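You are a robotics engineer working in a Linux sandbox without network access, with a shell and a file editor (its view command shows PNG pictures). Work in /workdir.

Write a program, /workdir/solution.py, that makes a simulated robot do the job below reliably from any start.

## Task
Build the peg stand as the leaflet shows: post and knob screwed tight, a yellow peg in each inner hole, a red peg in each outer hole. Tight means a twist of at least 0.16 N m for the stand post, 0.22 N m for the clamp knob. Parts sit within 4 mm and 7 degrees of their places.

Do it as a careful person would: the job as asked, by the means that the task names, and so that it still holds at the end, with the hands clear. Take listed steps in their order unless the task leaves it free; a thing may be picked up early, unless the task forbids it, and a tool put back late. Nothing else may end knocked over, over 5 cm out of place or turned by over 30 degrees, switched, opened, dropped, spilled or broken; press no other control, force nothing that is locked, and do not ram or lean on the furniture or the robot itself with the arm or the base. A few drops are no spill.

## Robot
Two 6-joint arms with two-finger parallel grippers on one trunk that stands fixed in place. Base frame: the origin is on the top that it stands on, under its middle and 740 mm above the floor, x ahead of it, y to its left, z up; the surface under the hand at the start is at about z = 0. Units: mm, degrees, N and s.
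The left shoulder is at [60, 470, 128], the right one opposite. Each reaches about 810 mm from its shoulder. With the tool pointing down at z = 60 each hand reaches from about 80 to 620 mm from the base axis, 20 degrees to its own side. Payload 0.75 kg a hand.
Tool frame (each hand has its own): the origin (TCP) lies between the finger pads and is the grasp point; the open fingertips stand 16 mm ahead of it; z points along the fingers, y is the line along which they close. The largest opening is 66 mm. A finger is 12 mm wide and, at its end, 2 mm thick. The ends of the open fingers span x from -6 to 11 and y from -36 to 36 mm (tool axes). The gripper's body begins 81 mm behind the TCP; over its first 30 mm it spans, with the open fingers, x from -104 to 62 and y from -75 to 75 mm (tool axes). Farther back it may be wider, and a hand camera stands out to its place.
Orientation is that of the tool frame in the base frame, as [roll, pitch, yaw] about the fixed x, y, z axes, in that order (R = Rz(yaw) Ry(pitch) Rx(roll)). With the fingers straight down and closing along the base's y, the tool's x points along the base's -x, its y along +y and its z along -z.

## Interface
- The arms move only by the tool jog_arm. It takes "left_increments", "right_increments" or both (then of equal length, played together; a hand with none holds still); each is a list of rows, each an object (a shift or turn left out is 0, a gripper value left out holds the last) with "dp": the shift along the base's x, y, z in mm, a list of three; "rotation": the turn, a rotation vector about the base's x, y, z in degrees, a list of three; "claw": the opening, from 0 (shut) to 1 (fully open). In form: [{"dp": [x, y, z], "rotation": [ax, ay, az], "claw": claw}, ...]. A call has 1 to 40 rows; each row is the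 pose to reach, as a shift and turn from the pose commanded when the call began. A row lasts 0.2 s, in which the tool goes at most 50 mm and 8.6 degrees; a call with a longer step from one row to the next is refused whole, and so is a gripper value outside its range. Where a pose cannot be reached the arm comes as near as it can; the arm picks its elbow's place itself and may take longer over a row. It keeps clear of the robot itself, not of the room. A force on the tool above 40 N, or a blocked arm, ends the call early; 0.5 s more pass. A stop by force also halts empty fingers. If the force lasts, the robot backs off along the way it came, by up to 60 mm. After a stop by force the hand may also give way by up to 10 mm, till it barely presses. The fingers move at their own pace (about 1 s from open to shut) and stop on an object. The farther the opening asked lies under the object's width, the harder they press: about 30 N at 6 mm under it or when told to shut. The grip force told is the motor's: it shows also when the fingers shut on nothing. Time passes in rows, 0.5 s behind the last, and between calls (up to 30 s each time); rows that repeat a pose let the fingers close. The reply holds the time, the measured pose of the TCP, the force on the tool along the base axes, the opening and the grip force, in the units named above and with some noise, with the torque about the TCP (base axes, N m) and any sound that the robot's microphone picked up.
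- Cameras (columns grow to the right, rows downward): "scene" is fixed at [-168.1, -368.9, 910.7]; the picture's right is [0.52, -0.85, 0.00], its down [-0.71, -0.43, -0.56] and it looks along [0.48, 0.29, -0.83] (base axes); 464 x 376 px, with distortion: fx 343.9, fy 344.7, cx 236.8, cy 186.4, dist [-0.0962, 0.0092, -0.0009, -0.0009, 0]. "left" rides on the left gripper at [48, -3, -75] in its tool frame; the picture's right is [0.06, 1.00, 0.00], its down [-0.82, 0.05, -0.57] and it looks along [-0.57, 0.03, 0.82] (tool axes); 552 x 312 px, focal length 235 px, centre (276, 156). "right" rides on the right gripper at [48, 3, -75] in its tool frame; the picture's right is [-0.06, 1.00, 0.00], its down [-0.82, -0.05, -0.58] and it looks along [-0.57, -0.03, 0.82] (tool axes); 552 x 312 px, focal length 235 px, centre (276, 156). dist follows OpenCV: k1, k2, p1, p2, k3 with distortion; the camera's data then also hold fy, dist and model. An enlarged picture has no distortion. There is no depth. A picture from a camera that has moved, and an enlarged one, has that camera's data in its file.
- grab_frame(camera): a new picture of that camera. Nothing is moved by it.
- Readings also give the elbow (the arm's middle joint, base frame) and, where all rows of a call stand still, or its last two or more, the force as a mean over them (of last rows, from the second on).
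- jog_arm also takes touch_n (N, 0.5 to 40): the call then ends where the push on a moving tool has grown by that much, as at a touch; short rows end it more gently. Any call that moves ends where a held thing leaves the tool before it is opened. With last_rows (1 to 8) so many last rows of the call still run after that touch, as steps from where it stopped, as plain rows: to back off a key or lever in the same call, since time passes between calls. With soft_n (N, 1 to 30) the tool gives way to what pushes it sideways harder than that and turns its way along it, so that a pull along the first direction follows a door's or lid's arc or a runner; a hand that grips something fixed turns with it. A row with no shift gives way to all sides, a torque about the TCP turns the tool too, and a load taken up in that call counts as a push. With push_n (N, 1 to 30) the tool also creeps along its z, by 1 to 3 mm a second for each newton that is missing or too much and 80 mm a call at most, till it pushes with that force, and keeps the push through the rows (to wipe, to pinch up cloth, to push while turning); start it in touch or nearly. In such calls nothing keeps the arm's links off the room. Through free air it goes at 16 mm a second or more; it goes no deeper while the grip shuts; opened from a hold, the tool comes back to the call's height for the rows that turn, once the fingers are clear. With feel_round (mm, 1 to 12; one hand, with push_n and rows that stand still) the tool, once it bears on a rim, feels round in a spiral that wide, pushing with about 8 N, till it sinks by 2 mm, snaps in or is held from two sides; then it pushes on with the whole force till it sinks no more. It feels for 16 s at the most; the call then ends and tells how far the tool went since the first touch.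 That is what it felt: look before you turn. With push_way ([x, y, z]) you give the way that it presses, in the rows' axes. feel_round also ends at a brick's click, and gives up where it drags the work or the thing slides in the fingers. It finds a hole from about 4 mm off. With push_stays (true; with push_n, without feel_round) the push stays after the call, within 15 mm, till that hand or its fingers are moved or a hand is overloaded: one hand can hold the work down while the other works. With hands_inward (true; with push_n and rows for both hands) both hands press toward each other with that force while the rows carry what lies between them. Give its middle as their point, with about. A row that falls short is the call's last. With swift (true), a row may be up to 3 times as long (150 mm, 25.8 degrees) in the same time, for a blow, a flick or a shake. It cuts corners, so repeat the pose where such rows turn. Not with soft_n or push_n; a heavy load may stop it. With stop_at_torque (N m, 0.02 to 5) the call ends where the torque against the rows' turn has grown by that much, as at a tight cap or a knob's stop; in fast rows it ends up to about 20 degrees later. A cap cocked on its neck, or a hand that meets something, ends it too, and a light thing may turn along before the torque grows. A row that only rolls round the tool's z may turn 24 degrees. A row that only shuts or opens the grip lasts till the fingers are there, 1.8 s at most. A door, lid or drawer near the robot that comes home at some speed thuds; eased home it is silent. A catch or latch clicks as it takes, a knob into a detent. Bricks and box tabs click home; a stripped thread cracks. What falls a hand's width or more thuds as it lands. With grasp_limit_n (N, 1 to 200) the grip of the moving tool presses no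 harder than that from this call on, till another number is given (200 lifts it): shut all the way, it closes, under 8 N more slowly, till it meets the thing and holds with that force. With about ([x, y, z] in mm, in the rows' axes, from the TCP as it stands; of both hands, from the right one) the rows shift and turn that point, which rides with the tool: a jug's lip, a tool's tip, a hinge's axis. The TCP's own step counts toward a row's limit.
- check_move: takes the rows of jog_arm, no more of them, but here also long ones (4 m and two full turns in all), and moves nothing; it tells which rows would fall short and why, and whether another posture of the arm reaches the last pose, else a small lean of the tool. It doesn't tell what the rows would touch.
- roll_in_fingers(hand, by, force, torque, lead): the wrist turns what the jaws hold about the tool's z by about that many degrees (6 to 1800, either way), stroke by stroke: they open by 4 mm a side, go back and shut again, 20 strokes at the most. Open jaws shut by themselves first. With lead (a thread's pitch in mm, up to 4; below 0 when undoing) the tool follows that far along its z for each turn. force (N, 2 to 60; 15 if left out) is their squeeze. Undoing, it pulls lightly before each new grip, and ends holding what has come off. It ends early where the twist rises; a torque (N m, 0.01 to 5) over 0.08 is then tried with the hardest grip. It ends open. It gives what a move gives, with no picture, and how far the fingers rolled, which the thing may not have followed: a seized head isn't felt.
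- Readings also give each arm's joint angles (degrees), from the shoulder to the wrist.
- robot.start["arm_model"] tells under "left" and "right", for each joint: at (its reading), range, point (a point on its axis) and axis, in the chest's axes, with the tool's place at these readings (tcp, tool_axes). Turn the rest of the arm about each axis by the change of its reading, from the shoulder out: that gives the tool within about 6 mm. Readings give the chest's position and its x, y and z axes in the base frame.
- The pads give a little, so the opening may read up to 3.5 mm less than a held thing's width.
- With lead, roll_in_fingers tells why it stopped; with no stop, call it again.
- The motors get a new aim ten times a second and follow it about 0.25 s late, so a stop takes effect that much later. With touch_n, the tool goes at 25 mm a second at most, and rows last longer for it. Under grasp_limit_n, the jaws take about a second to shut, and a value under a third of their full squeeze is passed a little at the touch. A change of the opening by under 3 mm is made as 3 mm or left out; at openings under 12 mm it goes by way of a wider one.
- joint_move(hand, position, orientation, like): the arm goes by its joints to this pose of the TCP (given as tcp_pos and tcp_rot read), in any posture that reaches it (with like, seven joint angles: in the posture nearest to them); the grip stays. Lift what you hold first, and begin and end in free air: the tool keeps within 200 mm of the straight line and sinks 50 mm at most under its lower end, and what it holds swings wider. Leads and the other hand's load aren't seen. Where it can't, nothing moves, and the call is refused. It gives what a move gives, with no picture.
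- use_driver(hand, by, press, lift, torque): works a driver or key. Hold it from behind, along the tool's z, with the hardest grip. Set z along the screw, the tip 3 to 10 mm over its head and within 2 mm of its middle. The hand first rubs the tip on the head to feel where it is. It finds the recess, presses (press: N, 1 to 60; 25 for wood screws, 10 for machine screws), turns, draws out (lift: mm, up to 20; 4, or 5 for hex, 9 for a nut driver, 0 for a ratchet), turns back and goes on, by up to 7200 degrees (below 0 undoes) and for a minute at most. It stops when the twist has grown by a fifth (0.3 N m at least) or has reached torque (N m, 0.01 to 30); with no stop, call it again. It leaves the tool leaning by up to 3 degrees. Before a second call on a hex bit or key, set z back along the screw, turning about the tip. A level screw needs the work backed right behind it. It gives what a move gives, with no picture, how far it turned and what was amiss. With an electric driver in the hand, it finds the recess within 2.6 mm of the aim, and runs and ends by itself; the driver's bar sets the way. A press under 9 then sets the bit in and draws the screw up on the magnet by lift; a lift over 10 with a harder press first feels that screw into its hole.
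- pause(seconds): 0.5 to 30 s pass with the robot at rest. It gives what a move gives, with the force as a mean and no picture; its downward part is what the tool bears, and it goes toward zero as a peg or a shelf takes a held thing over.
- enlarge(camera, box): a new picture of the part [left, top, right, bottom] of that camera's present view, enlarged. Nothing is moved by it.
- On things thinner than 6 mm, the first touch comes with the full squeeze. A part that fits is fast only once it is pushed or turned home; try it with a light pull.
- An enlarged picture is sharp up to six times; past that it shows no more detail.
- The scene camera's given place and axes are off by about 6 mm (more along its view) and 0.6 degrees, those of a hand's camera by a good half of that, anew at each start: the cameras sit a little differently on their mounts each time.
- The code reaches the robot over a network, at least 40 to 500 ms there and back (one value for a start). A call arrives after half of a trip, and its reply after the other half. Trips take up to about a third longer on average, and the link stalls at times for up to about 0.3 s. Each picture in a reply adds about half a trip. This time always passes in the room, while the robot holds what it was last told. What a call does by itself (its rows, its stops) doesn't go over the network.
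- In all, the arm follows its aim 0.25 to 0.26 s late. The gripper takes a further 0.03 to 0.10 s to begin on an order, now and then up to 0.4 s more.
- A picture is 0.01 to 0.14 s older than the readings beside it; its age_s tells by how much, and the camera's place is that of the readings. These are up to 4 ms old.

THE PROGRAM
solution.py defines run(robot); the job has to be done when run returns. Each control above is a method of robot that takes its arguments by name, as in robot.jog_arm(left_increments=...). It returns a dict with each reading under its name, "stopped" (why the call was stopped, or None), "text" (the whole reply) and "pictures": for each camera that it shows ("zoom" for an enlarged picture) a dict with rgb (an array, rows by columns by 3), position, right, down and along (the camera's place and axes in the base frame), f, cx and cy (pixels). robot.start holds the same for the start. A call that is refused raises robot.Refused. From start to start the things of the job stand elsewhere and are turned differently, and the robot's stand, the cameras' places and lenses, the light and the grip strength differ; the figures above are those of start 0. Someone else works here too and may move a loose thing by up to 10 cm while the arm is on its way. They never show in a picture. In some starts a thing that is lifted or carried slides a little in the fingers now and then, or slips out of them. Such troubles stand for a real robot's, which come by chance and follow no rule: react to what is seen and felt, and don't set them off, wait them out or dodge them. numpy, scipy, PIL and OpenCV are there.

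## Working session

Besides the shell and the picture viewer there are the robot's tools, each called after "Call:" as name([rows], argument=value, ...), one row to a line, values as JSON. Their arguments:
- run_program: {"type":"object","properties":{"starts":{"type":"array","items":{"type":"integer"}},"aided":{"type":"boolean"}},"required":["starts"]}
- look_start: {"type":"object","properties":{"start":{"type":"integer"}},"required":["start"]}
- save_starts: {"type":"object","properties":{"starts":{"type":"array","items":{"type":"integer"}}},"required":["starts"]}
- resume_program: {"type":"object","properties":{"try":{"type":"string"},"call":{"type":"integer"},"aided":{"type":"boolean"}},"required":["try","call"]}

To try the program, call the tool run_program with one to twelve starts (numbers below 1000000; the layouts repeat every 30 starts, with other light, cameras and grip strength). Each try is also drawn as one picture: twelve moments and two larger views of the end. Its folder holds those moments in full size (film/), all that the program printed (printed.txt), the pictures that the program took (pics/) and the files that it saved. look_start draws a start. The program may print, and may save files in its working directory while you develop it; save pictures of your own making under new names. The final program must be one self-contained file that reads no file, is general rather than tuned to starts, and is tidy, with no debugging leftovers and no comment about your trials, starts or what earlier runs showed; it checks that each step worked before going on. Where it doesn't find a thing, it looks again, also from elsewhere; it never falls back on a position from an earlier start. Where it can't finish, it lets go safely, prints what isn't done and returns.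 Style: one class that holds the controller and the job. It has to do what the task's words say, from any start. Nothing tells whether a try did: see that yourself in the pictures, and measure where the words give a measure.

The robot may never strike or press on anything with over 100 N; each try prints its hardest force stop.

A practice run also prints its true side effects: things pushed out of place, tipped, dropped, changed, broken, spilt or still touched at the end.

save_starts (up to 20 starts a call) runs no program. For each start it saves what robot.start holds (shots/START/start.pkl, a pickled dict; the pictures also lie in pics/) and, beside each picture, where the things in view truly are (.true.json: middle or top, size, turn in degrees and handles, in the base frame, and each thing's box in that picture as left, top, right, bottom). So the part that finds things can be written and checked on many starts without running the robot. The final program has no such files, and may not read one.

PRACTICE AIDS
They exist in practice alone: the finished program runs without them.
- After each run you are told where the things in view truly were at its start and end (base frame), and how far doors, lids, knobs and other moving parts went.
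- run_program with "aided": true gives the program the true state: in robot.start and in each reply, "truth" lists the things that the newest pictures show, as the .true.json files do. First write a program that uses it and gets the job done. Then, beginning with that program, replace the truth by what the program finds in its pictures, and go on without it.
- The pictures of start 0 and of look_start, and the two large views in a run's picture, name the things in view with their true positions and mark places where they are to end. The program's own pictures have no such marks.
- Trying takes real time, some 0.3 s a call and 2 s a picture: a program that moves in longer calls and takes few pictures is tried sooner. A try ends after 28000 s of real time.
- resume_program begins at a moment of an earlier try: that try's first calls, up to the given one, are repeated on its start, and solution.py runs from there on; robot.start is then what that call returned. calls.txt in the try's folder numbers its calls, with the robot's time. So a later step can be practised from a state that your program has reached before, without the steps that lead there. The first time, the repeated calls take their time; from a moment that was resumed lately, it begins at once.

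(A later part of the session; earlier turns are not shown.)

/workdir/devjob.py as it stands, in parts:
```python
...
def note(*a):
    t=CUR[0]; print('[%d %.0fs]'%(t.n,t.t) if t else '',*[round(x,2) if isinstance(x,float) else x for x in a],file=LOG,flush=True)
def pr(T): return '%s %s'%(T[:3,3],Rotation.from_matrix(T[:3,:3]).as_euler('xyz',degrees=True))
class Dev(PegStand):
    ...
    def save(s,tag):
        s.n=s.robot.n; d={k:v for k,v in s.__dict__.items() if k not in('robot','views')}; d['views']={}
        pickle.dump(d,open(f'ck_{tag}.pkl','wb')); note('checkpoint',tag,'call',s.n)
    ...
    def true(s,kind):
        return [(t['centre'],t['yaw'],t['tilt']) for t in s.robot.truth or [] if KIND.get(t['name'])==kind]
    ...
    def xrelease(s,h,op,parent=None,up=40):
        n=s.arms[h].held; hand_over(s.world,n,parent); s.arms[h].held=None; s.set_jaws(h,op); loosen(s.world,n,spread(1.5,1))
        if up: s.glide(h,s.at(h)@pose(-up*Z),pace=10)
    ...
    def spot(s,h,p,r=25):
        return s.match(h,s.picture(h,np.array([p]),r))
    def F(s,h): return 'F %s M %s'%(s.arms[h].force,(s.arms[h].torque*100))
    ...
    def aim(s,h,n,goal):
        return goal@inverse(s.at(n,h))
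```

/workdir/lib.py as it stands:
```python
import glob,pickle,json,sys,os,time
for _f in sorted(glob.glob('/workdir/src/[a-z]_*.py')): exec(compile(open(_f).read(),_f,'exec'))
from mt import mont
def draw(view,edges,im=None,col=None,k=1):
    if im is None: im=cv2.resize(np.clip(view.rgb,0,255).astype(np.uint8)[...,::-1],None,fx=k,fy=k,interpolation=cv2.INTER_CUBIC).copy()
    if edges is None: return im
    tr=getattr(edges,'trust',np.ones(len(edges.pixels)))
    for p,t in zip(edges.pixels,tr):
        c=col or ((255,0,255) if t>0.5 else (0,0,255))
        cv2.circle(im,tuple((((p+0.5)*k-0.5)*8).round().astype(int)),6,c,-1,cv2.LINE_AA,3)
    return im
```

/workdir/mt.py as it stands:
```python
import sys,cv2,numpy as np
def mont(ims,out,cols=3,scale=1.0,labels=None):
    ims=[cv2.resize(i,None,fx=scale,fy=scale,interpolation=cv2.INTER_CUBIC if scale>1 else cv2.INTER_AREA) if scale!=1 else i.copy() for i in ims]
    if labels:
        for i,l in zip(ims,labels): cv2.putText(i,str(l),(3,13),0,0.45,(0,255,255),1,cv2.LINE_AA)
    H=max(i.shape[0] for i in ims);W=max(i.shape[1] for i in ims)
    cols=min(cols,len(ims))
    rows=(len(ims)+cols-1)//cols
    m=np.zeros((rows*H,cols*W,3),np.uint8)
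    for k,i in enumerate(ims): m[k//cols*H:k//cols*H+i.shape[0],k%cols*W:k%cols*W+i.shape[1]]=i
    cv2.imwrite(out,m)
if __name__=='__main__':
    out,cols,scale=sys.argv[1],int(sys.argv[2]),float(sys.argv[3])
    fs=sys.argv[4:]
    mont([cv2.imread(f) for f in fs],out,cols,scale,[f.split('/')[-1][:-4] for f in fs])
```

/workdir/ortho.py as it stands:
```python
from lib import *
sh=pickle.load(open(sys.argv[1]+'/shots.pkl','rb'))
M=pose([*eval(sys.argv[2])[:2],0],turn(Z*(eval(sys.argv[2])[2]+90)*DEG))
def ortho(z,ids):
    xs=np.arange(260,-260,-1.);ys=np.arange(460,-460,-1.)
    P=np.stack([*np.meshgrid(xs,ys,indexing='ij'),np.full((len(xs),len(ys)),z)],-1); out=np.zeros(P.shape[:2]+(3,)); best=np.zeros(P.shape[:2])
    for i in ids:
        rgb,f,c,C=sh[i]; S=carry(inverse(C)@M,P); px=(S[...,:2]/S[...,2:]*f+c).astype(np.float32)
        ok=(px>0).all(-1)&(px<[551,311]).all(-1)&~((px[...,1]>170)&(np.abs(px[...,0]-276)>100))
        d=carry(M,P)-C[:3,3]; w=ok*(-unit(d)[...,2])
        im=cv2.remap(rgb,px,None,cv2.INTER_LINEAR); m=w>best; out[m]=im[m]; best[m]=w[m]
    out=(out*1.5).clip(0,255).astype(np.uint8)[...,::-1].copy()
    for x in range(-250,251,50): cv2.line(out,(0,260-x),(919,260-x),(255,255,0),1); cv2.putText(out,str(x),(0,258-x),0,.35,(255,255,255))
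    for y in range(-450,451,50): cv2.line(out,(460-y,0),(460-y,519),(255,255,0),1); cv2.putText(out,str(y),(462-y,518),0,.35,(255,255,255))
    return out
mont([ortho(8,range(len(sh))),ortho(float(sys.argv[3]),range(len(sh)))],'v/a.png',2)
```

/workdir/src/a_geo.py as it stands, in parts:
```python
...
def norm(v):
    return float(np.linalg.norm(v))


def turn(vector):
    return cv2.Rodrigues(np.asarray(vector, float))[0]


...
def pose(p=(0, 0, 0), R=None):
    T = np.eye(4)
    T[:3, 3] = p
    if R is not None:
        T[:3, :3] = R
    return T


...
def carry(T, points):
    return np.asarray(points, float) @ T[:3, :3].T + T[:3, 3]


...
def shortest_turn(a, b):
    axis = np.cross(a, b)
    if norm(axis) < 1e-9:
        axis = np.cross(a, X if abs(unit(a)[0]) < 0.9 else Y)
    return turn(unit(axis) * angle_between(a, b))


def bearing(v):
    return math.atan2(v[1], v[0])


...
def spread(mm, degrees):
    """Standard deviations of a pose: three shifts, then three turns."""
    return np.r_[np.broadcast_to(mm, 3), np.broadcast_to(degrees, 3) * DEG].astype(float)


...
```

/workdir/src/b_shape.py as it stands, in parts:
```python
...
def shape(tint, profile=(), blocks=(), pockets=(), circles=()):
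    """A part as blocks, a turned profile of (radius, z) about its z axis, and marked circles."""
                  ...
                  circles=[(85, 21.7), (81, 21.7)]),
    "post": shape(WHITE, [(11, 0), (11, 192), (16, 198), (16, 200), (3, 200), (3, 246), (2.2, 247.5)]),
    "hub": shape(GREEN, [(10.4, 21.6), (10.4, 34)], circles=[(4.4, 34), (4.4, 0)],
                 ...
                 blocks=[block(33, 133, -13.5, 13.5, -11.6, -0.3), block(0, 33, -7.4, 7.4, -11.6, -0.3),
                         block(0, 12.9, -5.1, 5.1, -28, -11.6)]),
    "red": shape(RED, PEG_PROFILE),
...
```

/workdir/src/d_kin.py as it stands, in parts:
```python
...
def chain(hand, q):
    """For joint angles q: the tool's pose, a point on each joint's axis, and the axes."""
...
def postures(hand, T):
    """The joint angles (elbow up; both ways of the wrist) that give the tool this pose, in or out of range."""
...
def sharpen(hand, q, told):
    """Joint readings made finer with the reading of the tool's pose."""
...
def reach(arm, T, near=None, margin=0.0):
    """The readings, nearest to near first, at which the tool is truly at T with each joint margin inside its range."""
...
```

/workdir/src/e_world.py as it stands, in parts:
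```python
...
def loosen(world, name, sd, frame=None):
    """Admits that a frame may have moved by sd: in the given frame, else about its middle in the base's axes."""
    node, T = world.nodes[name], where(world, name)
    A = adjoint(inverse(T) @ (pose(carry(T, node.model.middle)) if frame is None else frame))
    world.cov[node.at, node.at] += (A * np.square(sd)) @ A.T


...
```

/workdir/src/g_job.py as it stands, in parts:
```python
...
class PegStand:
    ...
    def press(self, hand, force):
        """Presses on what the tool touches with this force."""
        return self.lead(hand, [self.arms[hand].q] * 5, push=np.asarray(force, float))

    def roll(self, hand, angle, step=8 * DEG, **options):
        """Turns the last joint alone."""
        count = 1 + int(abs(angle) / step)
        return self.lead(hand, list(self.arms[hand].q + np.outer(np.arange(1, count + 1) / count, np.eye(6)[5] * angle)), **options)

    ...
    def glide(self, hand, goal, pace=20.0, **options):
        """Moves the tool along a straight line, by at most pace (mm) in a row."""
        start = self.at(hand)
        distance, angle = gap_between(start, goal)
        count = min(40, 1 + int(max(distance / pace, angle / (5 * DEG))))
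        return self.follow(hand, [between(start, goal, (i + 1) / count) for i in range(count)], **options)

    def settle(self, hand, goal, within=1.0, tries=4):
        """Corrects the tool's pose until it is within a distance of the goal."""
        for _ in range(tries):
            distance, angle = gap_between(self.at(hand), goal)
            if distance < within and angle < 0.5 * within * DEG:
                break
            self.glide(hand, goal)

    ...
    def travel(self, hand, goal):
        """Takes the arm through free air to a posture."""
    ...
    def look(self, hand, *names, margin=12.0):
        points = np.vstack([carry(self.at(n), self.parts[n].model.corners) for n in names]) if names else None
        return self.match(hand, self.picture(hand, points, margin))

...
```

```bash
cd /workdir; cat > an3.py <<'EOF'
from lib import *
np.set_printoptions(linewidth=200,suppress=True,precision=2)
def load(p):
    out=[]
    with open(p,'rb') as f:
        try:
            while 1: out.append(pickle.load(f))
        except EOFError: return out
def state(r,h):
    told=pose(r[h+'_tcp_pos'],Rotation.from_euler('xyz',r[h+'_tcp_rot'],degrees=True).as_matrix())
    q=sharpen(h,np.delete(r[h+'_joint angles'],2)*DEG*MIRROR[h],told); T,P,A=chain(h,q)
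    tau=np.cross(A,T[:3,3]-P)@np.array(r[h+'_force'])/1000+A@np.array(r[h+'_wrist_torque'])
    return told,q,tau
if __name__=='__main__':
  C=load(sys.argv[1]+'/calls.pkl'); h=sys.argv[2]; cmd=None; q0=None
  for n,name,k,r in C:
    told,q,tau=state(r,h)
    if cmd is None: cmd=told; q0=q; qc0=q
    elif h+'_increments' in k:
        row=k[h+'_increments'][-1]; cmd=pose(cmd[:3,3]+row.get('dp',0),turn(np.array(row.get('rotation',[0,0,0]))*DEG)@cmd[:3,:3])
    elif name!='pause': continue
    qc=min(postures(h,cmd),key=lambda x:norm(x-q))
    print(n,name[:3],'dq',(q-q0)[:5]/DEG,'lag',(qc-q)[:5]/DEG,'tau',tau[:5]); q0=q
EOF
python an3.py runs/021_start12 left | head -30; grep fine runs/021_start12/log.txt | cut -c1-60 | head -24
```

```text
387 jog dq [0. 0. 0. 0. 0.] lag [ 0.    0.02 -0.04 -0.01  0.01] tau [0.41 1.08 0.75 0.09 0.16]
388 jog dq [-0.66 -0.83  1.2   0.43 -0.98] lag [-0.65 -0.05 -0.01  0.15  0.19] tau [ 0.07 -0.91 -3.62  0.21 -3.15]
389 jog dq [ 0.58  0.41 -0.78 -0.51  0.5 ] lag [-0.11  1.62 -1.46 -0.    0.63] tau [-0.1   1.84  3.74 -0.22  2.82]
390 jog dq [-0.01  1.23 -1.91  0.2   0.98] lag [-0.15  1.66 -1.72  0.25  0.79] tau [-0.14  1.71  3.78 -0.29  3.  ]
391 jog dq [-0.42 -0.18  1.34  0.1  -0.88] lag [-0.61  0.13 -0.44 -0.04  0.3 ] tau [-0.05 -1.11 -3.82  0.16 -3.29]
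392 jog dq [ 0.81 -0.12 -0.21 -0.38 -0.39] lag [-0.08  0.04 -0.46  0.08  0.51] tau [-0.28 -0.48 -3.13 -0.06 -2.94]
393 pau dq [-0.   -0.01 -0.02  0.   -0.03] lag [-0.07  0.06 -0.44  0.07  0.54] tau [-0.27 -1.28 -3.6  -0.04 -2.97]
394 jog dq [-0.81  0.03 -0.71  0.59  1.07] lag [-0.56  0.2  -0.67  0.01  0.36] tau [ 0.09  1.74  1.96 -0.07  1.05]
395 jog dq [ 0.72 -0.82  1.14 -0.84  0.16] lag [-0.13 -0.09 -0.09  0.07  0.47] tau [-0.43 -0.89 -3.34 -0.07 -3.01]
396 jog dq [-1.08  0.97 -1.22  0.91 -0.1 ] lag [-0.7   1.33 -1.19  0.18  0.17] tau [ 0.27  1.8   3.71 -0.1   2.88]
397 jog dq [ 0.67 -0.4   0.99 -0.59 -0.61] lag [-0.13  0.15 -0.44  0.07  0.45] tau [ 0.04 -1.23 -3.79  0.19 -3.18]
398 jog dq [ 0.22  0.62 -1.19  0.11  0.49] lag [ 0.02  1.61 -1.63  0.15  0.72] tau [-0.02  2.01  3.94 -0.3   2.99]
399 jog dq [ 0.89  0.23 -1.1  -0.19  0.72] lag [ 0.05  1.56 -1.48 -0.16  0.85] tau [-0.25  1.47  3.44 -0.23  2.8 ]
400 pau dq [ 0.02 -0.   -0.   -0.05 -0.  ] lag [ 0.03  1.56 -1.48 -0.1   0.85] tau [-0.19  1.38  3.46 -0.18  2.86]
401 jog dq [-1.13  0.07  0.78  0.25 -0.52] lag [-0.71  0.93 -0.58  0.1   0.56] tau [ 0.37 -1.5  -2.11  0.28 -1.39]
402 jog dq [-0.17  0.58  0.51  0.   -0.31] lag [-0.6   1.45 -0.96  0.02  0.3 ] tau [0.62 0.52 1.9  0.15 1.77]
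403 jog dq [ 0.25 -0.55 -1.29 -0.22  0.58] lag [-0.09 -0.1  -0.37  0.14  0.01] tau [ 0.35  1.68  1.31 -0.04  0.4 ]
404 jog dq [ 0.01 -0.83  3.16  0.11 -1.92] lag [-0.09 -0.09 -0.03  0.19  0.4 ] tau [-0.52 -0.3  -3.31 -0.05 -3.19]
405 jog dq [ 0.12 -0.01 -1.36  0.01  1.76] lag [ 0.02 -0.   -0.68 -0.01  0.19] tau [-0.58  2.22  1.97 -0.32  0.76]
406 jog dq [-0.39 -1.38  3.29  0.2  -2.4 ] lag [-0.69  0.09 -0.51  0.15  0.59] tau [-0.02 -1.06 -3.55  0.18 -2.93]
407 pau dq [-0.02 -0.04  0.12 -0.01 -0.07] lag [-0.67  0.13 -0.62  0.17  0.66] tau [-0.21 -1.08 -3.49  0.09 -2.86]
408 jog dq [ 0.44  2.   -4.93 -0.18  2.74] lag [-0.04  1.67 -1.89 -0.15  1.17] tau [-0.06  2.03  3.99 -0.19  3.06]
409 jog dq [-0.39  1.1  -0.89  0.17  0.22] lag [-0.69  1.6  -1.59  0.05  0.72] tau [0.57 1.67 3.42 0.11 2.71]
410 jog dq [ 0.33 -1.34  2.85 -0.29 -1.  ] lag [-0.07  0.03 -0.23 -0.    0.24] tau [-0.58 -1.14 -3.87 -0.06 -3.33]
411 jog dq [-0.69 -0.79  1.14  0.42 -0.84] lag [-0.64 -0.16 -0.06  0.06  0.21] tau [-0.45 -1.48 -3.71  0.01 -2.93]
412 jog dq [ 0.76 -0.04  0.51 -0.41 -0.37] lag [ 0.01  0.44 -0.84 -0.19  0.52] tau [ 0.06  0.64 -0.22  0.02 -0.62]
413 jog dq [ 0.26 -0.62 -0.01 -0.15  0.7 ] lag [-0.09 -0.28 -0.42  0.12  0.23] tau [-0.28  1.56  0.38 -0.13 -0.5 ]
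414 pau dq [ 0.02 -0.01  0.01 -0.05  0.01] lag [-0.11 -0.27 -0.42  0.17  0.22] tau [-0.05  1.71  0.43 -0.07 -0.53]
417 jog dq [ -0.59 -15.49   6.87   0.28   7.39] lag [-0.67 -0.58  1.64  0.1  -0.16] tau [-0.25 -0.89 -3.19 -0.06 -2.57]
418 jog dq [-20.69 -11.4   46.82  79.21 -44.95] lag [-0.51  0.2   0.12 -0.72  0.02] tau [-0.76  0.45 -1.63  0.57 -0.88]
[387 466s] fine [0.  1.6 0.5] [ 0.3  0.1 -0. ]
[388 467s] fine [ 1.1 -1.3 -0. ] [-0.3 -0.3  0.1]
[389 469s] fine [0.2 2.1 2.2] [-0.3  0.   0. ]
[390 470s] fine [-0.1 -0.2 -0.9] [ 0.1 -0.1 -0. ]
[391 471s] fine [-1.1 -1.4 -2.2] [0.2 0.1 0.1]
[392 472s] fine [ 1.6 -0.7  1.4] [-0.4 -0.1  0. ]
[394 475s] fine [-0.7 -0.1  2.7] [-0.  -0.4 -0.1]
[395 477s] fine [ 1.1  0.2 -3.6] [ 0.2  0.4 -0. ]
[396 479s] fine [-0.7  1.   2.1] [-0.  -0.2 -0. ]
[397 480s] fine [ 0.6 -0.7 -1.5] [-0.1  0.2  0. ]
[398 481s] fine [-1.4  0.9  1.7] [-0.1 -0.1 -0.1]
[399 483s] fine [ 0.7 -0.6  0.7] [-0.1 -0.3 -0. ]
[401 486s] fine [ 0.8  0.2 -0.5] [ 0.  0. -0.]
[402 488s] fine [-1.1  0.3 -4.3] [0.7 0.3 0. ]
[403 490s] fine [ 0.4 -1.1  4.1] [-0.5  0.  -0. ]
[404 491s] fine [-0.  -1.9 -2.6] [-0.1  0.   0. ]
[405 493s] fine [-0.6  1.  -0.2] [0.3 0.2 0.2]
[406 494s] fine [ 0.3 -0.5 -1.4] [-0.1 -0.1  0.1]
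[408 497s] fine [0.2 1.2 2.1] [-0.4 -0.2 -0. ]
[409 499s] fine [ 0.1 -0.1  1.3] [ 0.  -0.1 -0. ]
[410 500s] fine [ 0.  -0.2 -2.6] [0.5 0.3 0. ]
[411 502s] fine [-0.3 -1.4 -0.8] [ 0. -0.  0.]
[412 503s] fine [ 0.3  0.1 -2.3] [ 0.1  0.1 -0. ]
[413 504s] fine [-0.1  0.9  0.4] [0.2 0.2 0. ]
```

```bash
cd /workdir; cat >> devjob.py <<'EOF'
    def lead(s,h,path,push=None,**k):
        a=s.arms[h]; before=(a.q.copy(),a.lag.copy(),a.touching,getattr(a,'friction',FRICTION).copy()); r=super().lead(h,path,push,**k)
        with open('leads.pkl','ab') as fh: pickle.dump((s.robot.n,h,before,np.array(path),push,a.q.copy(),bool(r['stopped']),a.held),fh)
        return r
EOF
tail -5 runs/021_start12/log.txt | cut -c1-200; cat > solution.py <<'EOF'
import sys; sys.path.insert(0,'/workdir')
from devjob import *
def run(robot):
    j=Dev(robot,'/workdir/runs/021_start12/ck_knob.pkl'); h='right'; o='left'; n='knob'
    top=carry(j.at('post'),245*Z); G=j.at(h,n)
    def goal(z): return pose(carry(j.at('post'),z*Z),shortest_turn(Z,j.at('post')[:3,2])@turn(Z*bearing(top-SHOULDER[h]))@turn(-Z*bearing(np.cross(G[:3,1],Z))))
    def both(tag): loosen(j.world,n,spread(.1,.5)); j.spot(o,top+5*Z,35); j.look(h,n); note(tag,pr(j.at(n,'post')),j.true(n),j.true('hub'),j.F(h),j.arms[h].q/DEG)
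    note(pr(G),pr(j.aim(h,n,goal(252))),postures(h,j.aim(h,n,goal(252))),j.arms[h].errors[:6]/DEG,j.arms[h].errors[10:13])
    j.travel(h,reach(j.arms[h],j.aim(h,n,goal(252)),margin=-5*DEG)[0]); both('over')
    j.settle(h,j.aim(h,n,goal(250)),.6,2); both('near'); j.save('above')
    j.glide(h,j.aim(h,n,goal(242)),pace=1); both('down')
    j.glide(h,j.aim(h,n,goal(240)),pace=1,push=-4*Z); both('down'); j.save('down')
    j.roll(h,150*DEG,push=-4*Z); both('turned')
    j.press(h,0*Z); j.xrelease(h,46,'post',up=0); both('released'); j.save('rel')
EOF
```

```text
[437 534s] shut 31.1 20.6 [ 1.6 -2.   0.9] [-0.   0.1  0. ]
[438 536s] lifted 31.0 [ 0.7 -0.3 -5.9] None
[439 536s]   see right f463 chi 3 yellow2:0.31 knob:0.86 rightfingers:0.88
[439 536s] in hand [-0.6  0.1 -0.6] [0.2 1.1 0. ] knob mid [ 343.4 -293.1   53.2] z [-0.7 -0.8 57.3] yaw -129.1 [([342.0, -293.0, 53.0], -129.0, 0)]
[439 536s] checkpoint knob call 439
```

Call:
resume_program(try="021_start12", call=439, aided=true)

```text
start 12: the program ran to its end; ended at 563 s after 22 calls; force stops 0; side effects: none; picture: runs/022_start12/film.png
truly, at the start (base frame, mm): weighted foot middle [314.0, -30.0, 28.0], turned 79.0 degrees; arm hub middle [388.0, 109.0, 25.0], turned -77.0 degrees; peg arm middle [197.0, 158.0, 10.0], turned 10.0 degrees; yellow hanging peg middle [220.0, -193.0, 46.0], turned -94.0 degrees; red hanging peg middle [213.0, -293.0, 46.0], turned -94.0 degrees; peg arm middle [203.0, 323.0, 14.0], turned -96.0 degrees; yellow hanging peg middle [281.0, -248.0, 46.0], turned -94.0 degrees; red hanging peg middle [217.0, -243.0, 46.0], turned -94.0 degrees; peg arm middle [337.0, 259.0, 27.0], turned 131.0 degrees; yellow hanging peg middle [274.0, -348.0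, 46.0], turned -94.0 degrees; red hanging peg middle [285.0, -198.0, 46.0], turned -94.0 degrees; peg arm middle [461.0, 307.0, 14.0], turned -96.0 degrees; yellow hanging peg middle [209.0, -343.0, 46.0], turned -94.0 degrees; red hanging peg middle [278.0, -298.0, 46.0], turned -94.0 degrees; stand post middle [339.0, -218.0, 131.0], turned 76.0 degrees; clamp knob middle [341.0, -292.0, 18.0], turned -129.0 degrees
truly, at the end (base frame, mm): weighted foot middle [273.0, -67.0, 28.0], turned 77.0 degrees; arm hub middle [273.0, -67.0, 252.0], turned -62.0 degrees; peg arm middle [197.0, 158.0, 10.0], turned 10.0 degrees; yellow hanging peg middle [220.0, -194.0, 46.0], turned -94.0 degrees; red hanging peg middle [212.0, -293.0, 46.0], turned -94.0 degrees; peg arm middle [203.0, 323.0, 14.0], turned -96.0 degrees; yellow hanging peg middle [281.0, -248.0, 46.0], turned -94.0 degrees; red hanging peg middle [216.0, -244.0, 46.0], turned -94.0 degrees; peg arm middle [236.0, 2.0, 248.0], turned 118.0 degrees; yellow hanging peg middle [273.0, -348.0, 46.0], turned -94.0 degrees; red hanging peg middle [285.0, -199.0, 46.0], turned -94.0 degrees; peg arm middle [460.0, 306.0, 14.0], turned -97.0 degrees; yellow hanging peg middle [208.0, -343.0, 46.0], turned -94.0 degrees; red hanging peg middle [277.0, -298.0, 46.0], turned -94.0 degrees; stand post middle [273.0, -67.0, 157.0], turned 76.0 degrees; clamp knob middle [273.0, -67.0, 285.0], turned 112.0 degrees
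```

```bash
cd /workdir; cut -c1-330 runs/022_start12/log.txt | grep -v 'see '; python mt.py v/a.png 3 0.9 $(ls runs/022_start12/o/*.jpg | sed -n '3,5p;7p;9p;11,12p')
```

```text
[439 0s] [-2.5  0.7 22.1] [-179.8   -1.1  -18.8] [276.7 -61.9 309. ] [ 179.7   -1.7 -117.9] [array([1.1, 0.6, 0.4, 0. , 2.2, 0. ]), array([ 1.1,  0.6,  0.4, -3.1, -2.2, -3.1])] [ 0.5  0.1 -1.  -1.9  1.  -0.4] [-0.5  1.3  0.5]
[444 544s] over [  1.1   5.9 252.6] [ -0.4  -0.8 -99.8] [([275.0, -62.0, 295.0], -99.0, 2)] [([273.0, -67.0, 252.0], -62.0, 2)] F [3.5 3.6 3.6] M [-4.  5.  9.] [ 61.9  33.8  23.7   1.8 123.9   1.1]
[448 547s] near [  0.7  -1.2 253.8] [ -0.2  -0.1 -99.7] [([275.0, -69.0, 296.0], -99.0, 1)] [([273.0, -67.0, 252.0], -62.0, 2)] F [-2.5 -7.4 -4.4] M [-3.  0.  3.] [ 61.5  28.5  33.2   1.8 118.7   0.6]
[448 547s] checkpoint above call 448
[451 551s] down [ -0.9   0.2 243.8] [  0.3   0.8 -98.7] [([273.0, -68.0, 286.0], -99.0, 0)] [([273.0, -68.0, 252.0], -62.0, 2)] F [4.4 7.3 7.1] M [-12.   6. -11.] [ 61.9  25.9  39.9   1.6 114.1   0. ]
[454 553s] down [ -0.8   0.2 244. ] [  0.2   0.7 -99. ] [([274.0, -67.0, 286.0], -99.0, 0)] [([274.0, -67.0, 252.0], -62.0, 2)] F [-7.  -9.2  2.1] M [  1. -25.   9.] [ 61.7  26.2  39.3   1.8 114.6   0. ]
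[454 553s] checkpoint down call 454
[457 558s] turned [ -0.3   2.4 243.9] [  0.2  -0.2 111.1] [([275.0, -65.0, 286.0], 111.0, 1)] [([274.0, -66.0, 252.0], -62.0, 3)] F [-0.8 -1.   7.3] M [1. 0. 7.] [ 61.5  25.5  40.5   2.2 113.9 149.7]
[461 562s] released [ -1.4   0.2 243.3] [ -0.5  -0.5 113.8] [([273.0, -67.0, 285.0], 112.0, 0)] [([273.0, -67.0, 252.0], -62.0, 2)] F [-3.4 -7.7 -6. ] M [9. 3. 3.] [ 61.5  24.6  42.1   2.2 112.9 149.7]
[461 562s] checkpoint rel call 461
```

View /workdir/v/a.png

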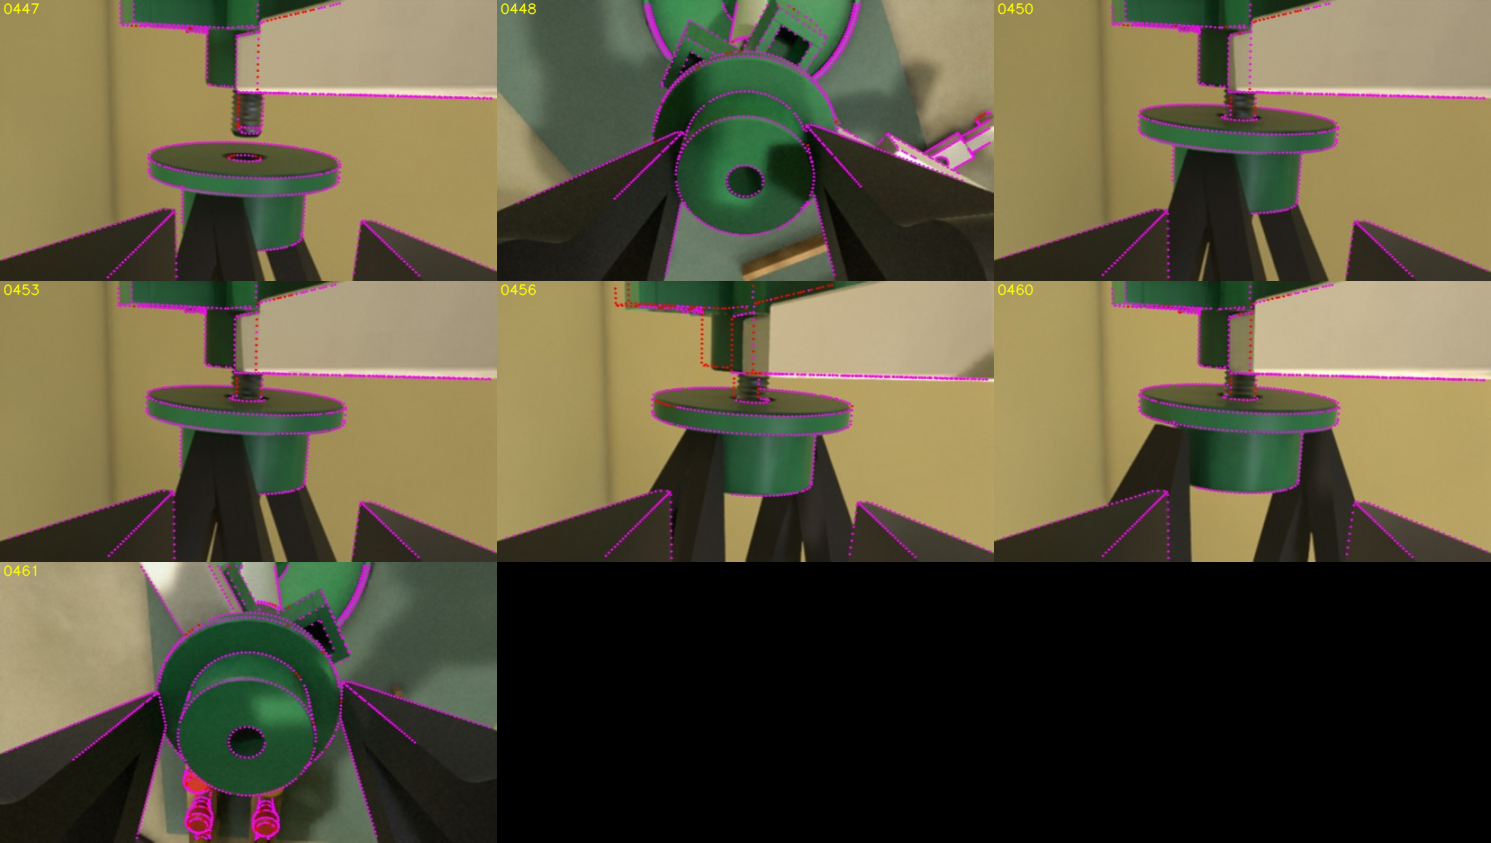

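```bash
cd /workdir; cat > t1.py <<'EOF'
import os; os.chdir('/tmp')
import sys; sys.path.insert(0,'/workdir')
from devjob import *
for f in ('020_start12/ck_free','021_start12/ck_knob','022_start12/ck_above','022_start12/ck_rel'):
    j=Dev.__new__(Dev); j.__dict__.update(pickle.load(open('/workdir/runs/'+f+'.pkl','rb')))
    print(f,'foot',pr(j.at('foot')),'post',pr(j.at('post','foot')),'hub',pr(j.at('hub','post')),'arm',pr(j.at('arm3','hub')))
EOF
python t1.py; grep see runs/021_start12/log.txt | cut -c1-200;  python mt.py v/a.png 3 0.9 runs/021_start12/o/*.jpg
```

```text
020_start12/ck_free foot [273.2 -64.8   8.2] [-0.2 -0.   0. ] post [-0.9 -0.7 28.7] [-0.9  0.1  0. ] hub [  1.6  -4.3 200.2] [ -0.3  -2.7 -62.1] arm [-13.2  -0.4  35.5] [  -0.4    1.6 -179.8]
021_start12/ck_knob foot [272.1 -65.5   8.1] [-0.1  0.1 -0. ] post [-0.  -0.  26.9] [-0.2  0.6 -0. ] hub [ -0.2  -0.7 202.6] [  0.4  -3.5 -62.1] arm [-13.2  -0.3  35.4] [  -0.2    2.  -179.7]
022_start12/ck_above foot [272.8 -65.9   8. ] [-0.1  0.1 -0. ] post [ 0.   0.1 26.8] [-0.1  0.4 -0. ] hub [ -0.3  -0.7 202.6] [  0.4  -3.2 -62. ] arm [-13.2  -0.2  35.2] [   0.1    2.2 -179.7]
022_start12/ck_rel foot [273.1 -65.5   7.9] [-0.1  0.2 -0. ] post [-0.2 -0.1 26.8] [-0.   0.3 -0. ] hub [ -0.3  -0.7 202.7] [  0.5  -3.1 -61.8] arm [-13.2  -0.1  35.1] [   0.1    2.4 -179.8]
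[415 506s]   see left f609 chi 46 hub:0.84 yellow1:0.83 red1:0.81 yellow2:0.72 red2:0.82 arm3:0.88 red3:0.72 yellow4:0.82 red4:0.75 post:0.68 leftfingers:0.85
[416 506s]   see right f531 chi 22 hub:0.86 arm3:0.81 post:0.54 rightfingers:0.83
[420 515s]   see left f620 chi 33 hub:0.85 arm3:0.84 post:0.69 leftfingers:0.87
[427 524s]   see right f620 chi 1 knob:0.86 rightfingers:0.86
[431 528s]   see right f502 chi 1 knob:0.86 rightfingers:0.88
[439 536s]   see right f463 chi 3 yellow2:0.31 knob:0.86 rightfingers:0.88
```

View /workdir/v/a.png

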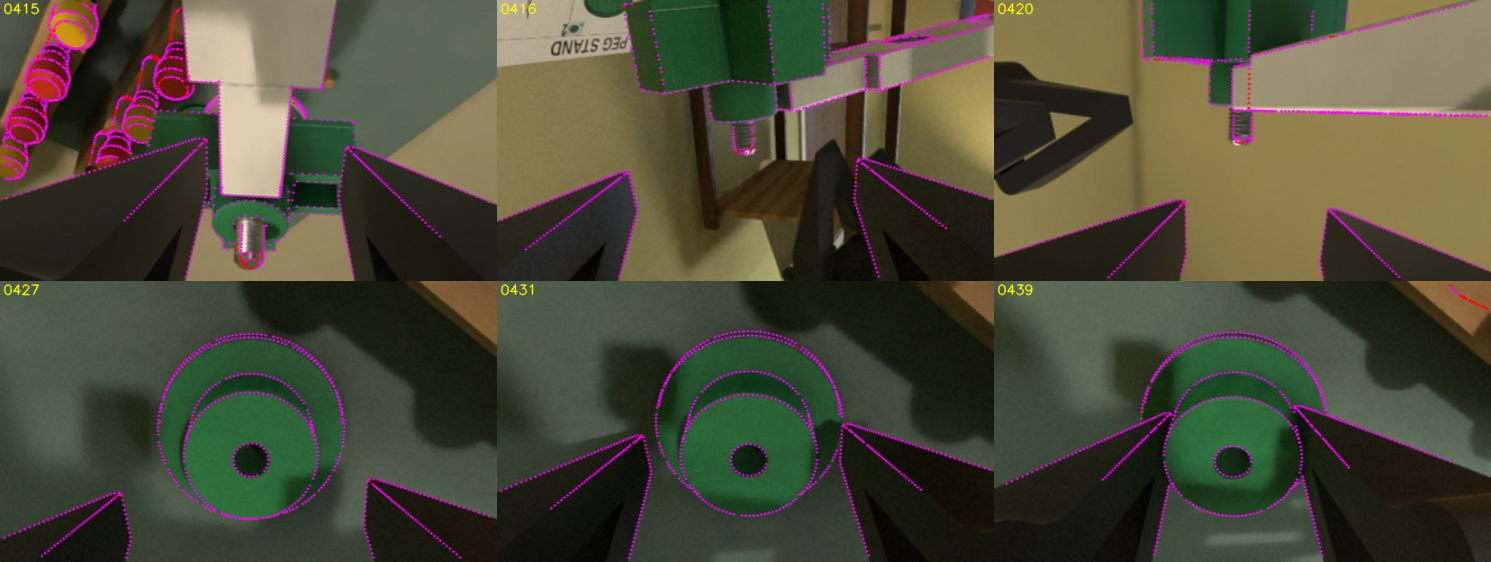

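```bash
cd /workdir; sed -i 's/(3, 200), (3, 246), (2.2, 247.5)\]/(3, 200), (3, 245), (2.2, 246)]/; s/block(0, 12.9, -5.1, 5.1, -28, -11.6)/block(0, 12.9, -5.1, 5.1, -29.6, -11.6)/' src/b_shape.py; cat runs/009_start12/solution.py; cut -c1-200 runs/009_start12/log.txt | head -30; python - <<'EOF'
import pickle,numpy as np
for s in range(30):
    st=pickle.load(open(f'/workdir/shots/{s}/start.pkl','rb')); p=st['pictures']['scene']
    print(s,round(p['f']),np.array(p['rgb']).shape[:2],round(np.linalg.norm(np.array(p['position'])-[350,0,0])),st['pictures']['left']['f'],st['pictures']['left']['rgb'].shape[:2],[round(v) for v in st['left_tcp_pos']],[round(v) for v in st['right_tcp_pos']],end=' | ')
EOF
```

```text
import sys; sys.path.insert(0,'/workdir')
from devjob import *
def run(robot):
    j=Dev(robot); j.seed(); shots=[]
    for h in HANDS: j.match(h,j.picture(h,carry(j.at(h),block(-10,10,-45,45,-25,16))),[h+' fingers'])
    for h in ('right','left'):
        sg=1 if h=='left' else -1
        for p,d,da,t,roll in (((260,0),400,0,5,0),((300,sg*250),380,0,-10,0),((440,sg*30),400,0,15,0),((470,sg*260),380,0,5,0),((260,sg*120),330,50*sg,15,0),((300,sg*120),330,-60*sg,15,0)):
            p=np.array([*p,20.]); az=bearing(p-SHOULDER[h])+da*DEG
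            T=j.vantage(h,p,d,az,t*DEG); q=reach(j.arms[h],T)
            if not q: note('no reach',h,p); continue
            t0=time.time(); c0=time.process_time(); j.travel(h,q[0]); note('travel',j.err(h,T),time.time()-t0,time.process_time()-c0)
            j.look(h); shots.append((j.views[h],j.at(h+' camera')))
        note('errors',j.arms[h].errors/ARM_ERRORS, np.sqrt(np.diag(doubt(j.world,h,None)))/spread(1,1))
        T=pose([280,sg*440,300],pointing(0)); j.travel(h,reach(j.arms[h],T)[0])
    j.save('survey'); pickle.dump([(v.rgb.astype(np.uint8),v.f,v.centre,C) for v,C in shots],open('shots.pkl','wb'))
    h='right'; T=pose([200,-80,290],pointing(bearing([140,390])))
    j.travel(h,reach(j.arms[h],T)[0]); note('travel',j.err(h,T))
    for i in range(10):
        G=T@nudge(j.random.normal(0,spread(3,1))) if i else T
        e=[]
        for k in range(3): j.glide(h,G); e.append(j.err(h,G))
        G=shifted(G,-12*Z); j.glide(h,G,pace=3); note(i,' | '.join(e),'   down',j.err(h,G))
[1 0s]   see left f298 chi 1 leftfingers:0.85
[2 0s]   see right f306 chi 3 rightfingers:0.87
[3 4s] travel [ 2.4 -0.1 -0.4] [-0.1  0.3  0.1] 5.61 0.05
[4 4s]   see right f392 chi 3 foot:0.82 hub:0.83 arm1:0.86 rightfingers:0.87
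[5 7s] travel [-0.4  0.3 -0.6] [ 0.1 -0.2 -0.2] 3.85 0.02
[6 7s]   see right f392 chi 45 foot:0.73 yellow1:0.75 red1:0.83 yellow2:0.86 red2:0.84 yellow3:0.76 red3:0.74 red4:0.88 post:0.83 knob:0.87 rightfingers:0.88
[7 10s] travel [-0.6  0.7 -0.6] [-0.4  0.4  0.2] 3.75 0.02
[8 10s]   see right f392 chi 22 foot:0.82 hub:0.86 arm1:0.82 arm4:0.61 rightfingers:0.86
[9 12s] travel [-0.5 -0.8 -0.3] [ 0.3 -0.2 -0.7] 3.61 0.02
[10 12s]   see right f392 chi 8 foot:0.75 post:0.82 rightfingers:0.88
[12 18s] travel [-0.4  1.3  2.1] [-0.1 -0.   0.6] 7.9 0.05
[13 18s]   see right f392 chi 32 foot:0.73 yellow1:0.69 red1:0.64 yellow2:0.72 red2:0.72 red3:0.73 red4:0.75 post:0.85 knob:0.72 rightfingers:0.88
[16 28s] travel [ 1.  -1.6  1.9] [ 0.2  0.  -0.1] 15.83 0.29
[17 28s]   see right f392 chi 13 foot:0.74 hub:0.83 arm1:0.51 yellow1:0.77 yellow2:0.87 red2:0.78 red3:0.76 post:0.78 rightfingers:0.87
[17 28s] errors [ 0.3  0.2 -0.4 -0.5  0.4 -0.1 -0.6 -0.1  1.1  0.3  0.   0.1 -0.5 -0.2  0.7  0.1  0.6 -0.4  0.1  1.2  0.3 -0.7] [0.4 0.5 0.5 0.1 0.1 0.1]
[19 37s] travel [ 2.6  0.7 -2. ] [0.1 0.3 0.4] 7.04 0.03
[20 37s]   see left f392 chi 7 foot:0.76 hub:0.86 yellow1:0.66 yellow2:0.67 red2:0.76 red3:0.58 post:0.74 leftfingers:0.88
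[21 40s] travel [0.2 0.6 0.6] [-0.2 -0.3  0.3] 4.12 0.02
[22 40s]   see left f392 chi 13 foot:0.76 hub:0.87 arm1:0.81 arm2:0.75 arm3:0.89 arm4:0.41 leftfingers:0.88
[23 43s] travel [-1.3 -0.8 -0.5] [ 0.3  0.4 -0.4] 3.71 0.02
[24 43s]   see left f392 chi 2 foot:0.70 hub:0.87 red3:0.35 leftfingers:0.88
[25 45s] travel [2.  0.9 1.2] [ 0.  -0.3  0.4] 3.82 0.02
[26 45s]   see left f392 chi 3 hub:0.87 arm3:0.83 arm4:0.36 leftfingers:0.88
[27 49s] travel [-2.3 -0.7  0.8] [ 0.1 -0.1 -0.5] 4.49 0.03
[28 49s]   see left f392 chi 21 foot:0.76 hub:0.82 arm1:0.89 arm2:0.86 arm3:0.86 leftfingers:0.88
[29 54s] travel [-0.2 -0.5 -0.8] [0.4 0.  0.3] 8.07 0.04
[30 54s]   see left f392 chi 12 foot:0.74 hub:0.86 arm1:0.85 leftfingers:0.87
[30 54s] errors [ 0.5  0.4  0.  -0.6  0.2 -0.9 -0.1 -0.4  0.6  0.2 -0.   0.7  1.3 -0.  -0.3  0.1  1.1  0.2  0.1 -1.1 -0.4  0. ] [0.7 0.7 0.6 0.1 0.1 0.1]
[31 60s] checkpoint survey call 31
[32 64s] travel [ 0.3 -0.2 -0.1] [ 0.1 -0.1  0.1]
0 344 (376, 464) 1111 235.0 (312, 552) [397, 472, 293] [348, -397, 298] | 1 467 (376, 464) 1465 235.0 (312, 552) [394, 468, 202] [279, -312, 326] | 2 345 (376, 464) 1084 235.0 (312, 552) [396, 468, 294] [342, -382, 300] | 3 467 (376, 464) 1858 235.0 (312, 552) [394, 472, 201] [305, -437, 338] | 4 431 (376, 464) 1085 235.0 (312, 552) [395, 469, 237] [253, -372, 243] | 5 367 (376, 464) 1084 235.0 (312, 552) [395, 469, 250] [334, -394, 257] | 6 465 (376, 464) 1464 235.0 (312, 552) [351, 30, 218] [372, -258, 220] | 7 373 (376, 464) 1143 235.0 (312, 552) [394, 468, 202] [296, -297, 327] | 8 467 (376, 464) 1083 235.0 (312, 552) [396, 470, 289] [353, -431, 296] | 9 403 (376, 464) 1083 235.0 (312, 552) [395, 468, 237] [275, -353, 243] | 10 368 (376, 464) 1098 235.0 (312, 552) [395, 472, 248] [331, -451, 255] | 11 350 (376, 464) 1095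 235.0 (312, 552) [396, 469, 268] [286, -423, 275] | 12 319 (376, 464) 1098 235.0 (312, 552) [396, 471, 267] [273, -390, 274] | 13 467 (376, 464) 1067 235.0 (312, 552) [395, 472, 246] [356, -395, 253] | 14 467 (376, 464) 2312 235.0 (312, 552) [287, -7, 219] [286, -409, 287] | 15 379 (376, 464) 1132 235.0 (312, 552) [394, 471, 201] [313, -329, 340] | 16 347 (376, 464) 1065 235.0 (312, 552) [288, 10, 217] [293, -300, 323] | 17 467 (376, 464) 2378 235.0 (312, 552) [287, 1, 218] [355, -392, 317] | 18 368 (376, 464) 1151 235.0 (312, 552) [395, 468, 262] [289, -386, 269] | 19 467 (376, 464) 1485 235.0 (312, 552) [395, 468, 202] [284, -308, 339] | 20 442 (376, 464) 1070 235.0 (312, 552) [394, 468, 202] [260, -328, 333] | 21 358 (376, 464) 1132 235.0 (312, 552) [394, 469, 202] [286, -306, 327] | 22 376 (376, 464) 1141 235.0 (312, 552) [395, 469, 202] [281, -310, 325] | 23 467 (376, 464) 1872 235.0 (312, 552) [287, 7, 218] [318, -404, 311] | 24 357 (376, 464) 1122 235.0 (312, 552) [396, 472, 254] [320, -457, 260] | 25 342 (376, 464) 1094 235.0 (312, 552) [394, 471, 202] [291, -357, 351] | 26 467 (376, 464) 2348 235.0 (312, 552) [396, 472, 289] [362, -427, 294] | 27 467 (376, 464) 1891 235.0 (312, 552) [394, 472, 202] [264, -368, 307] | 28 346 (376, 464) 1080 235.0 (312, 552) [394, 470, 201] [394, -471, 202] | 29 467 (376, 464) 1452 235.0 (312, 552) [395, 469, 249] [307, -447, 256] | 
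```

```bash
cd /workdir; grep -l 'board' runs/0*/pics/*.true.json shots/*/pics/*.true.json 2>/dev/null | head -3; python - <<'EOF'
import pickle,json
for t in json.load(open('/workdir/shots/12/pics/000_scene.true.json'))['things'][:4]: print(t)
EOF
ls runs/009_start12/pics | head; cat runs/009_start12/pics/001_zoom.json; python ortho.py runs/009_start12 "(246.5+90*.9976+264*.0698,-270.5-90*.0698+264*.9976,-94)" 54
```

```text
{'name': 'weighted foot', 'centre': [314.0, -30.0, 28.0], 'size': [170.0, 170.0, 40.0], 'yaw': 79.0, 'tilt': 0, 'foot_top_z': [8.0, 48.0], 'box': [224, 171, 276, 219]}
{'name': 'arm hub', 'centre': [388.0, 109.0, 25.0], 'size': [58.0, 58.0, 34.0], 'yaw': -77.0, 'tilt': 0, 'foot_top_z': [8.0, 42.0], 'box': [238, 148, 253, 164]}
{'name': 'peg arm', 'centre': [197.0, 158.0, 10.0], 'size': [133.0, 27.0, 30.0], 'yaw': 10.0, 'tilt': 5, 'foot_top_z': [-10.0, 30.0], 'box': [175, 158, 209, 185]}
{'name': 'yellow hanging peg', 'centre': [220.0, -193.0, 46.0], 'size': [25.0, 25.0, 76.0], 'yaw': -94.0, 'tilt': 0, 'foot_top_z': [8.0, 84.0], 'box': [251, 237, 260, 248]}
000_left.json
000_left.png
000_right.json
000_right.png
000_scene.json
000_scene.png
001_zoom.json
001_zoom.png
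002_zoom.json
002_zoom.png
{"position": [350.4, 468.2, 342.5], "right": [-0.0572, 0.9984, 0.0009], "down": [0.8285, 0.047, 0.558], "along": [0.557, 0.0326, -0.8298], "f": 298.1, "cx": 277.9, "cy": 149.7, "age_s": 0.087}
```

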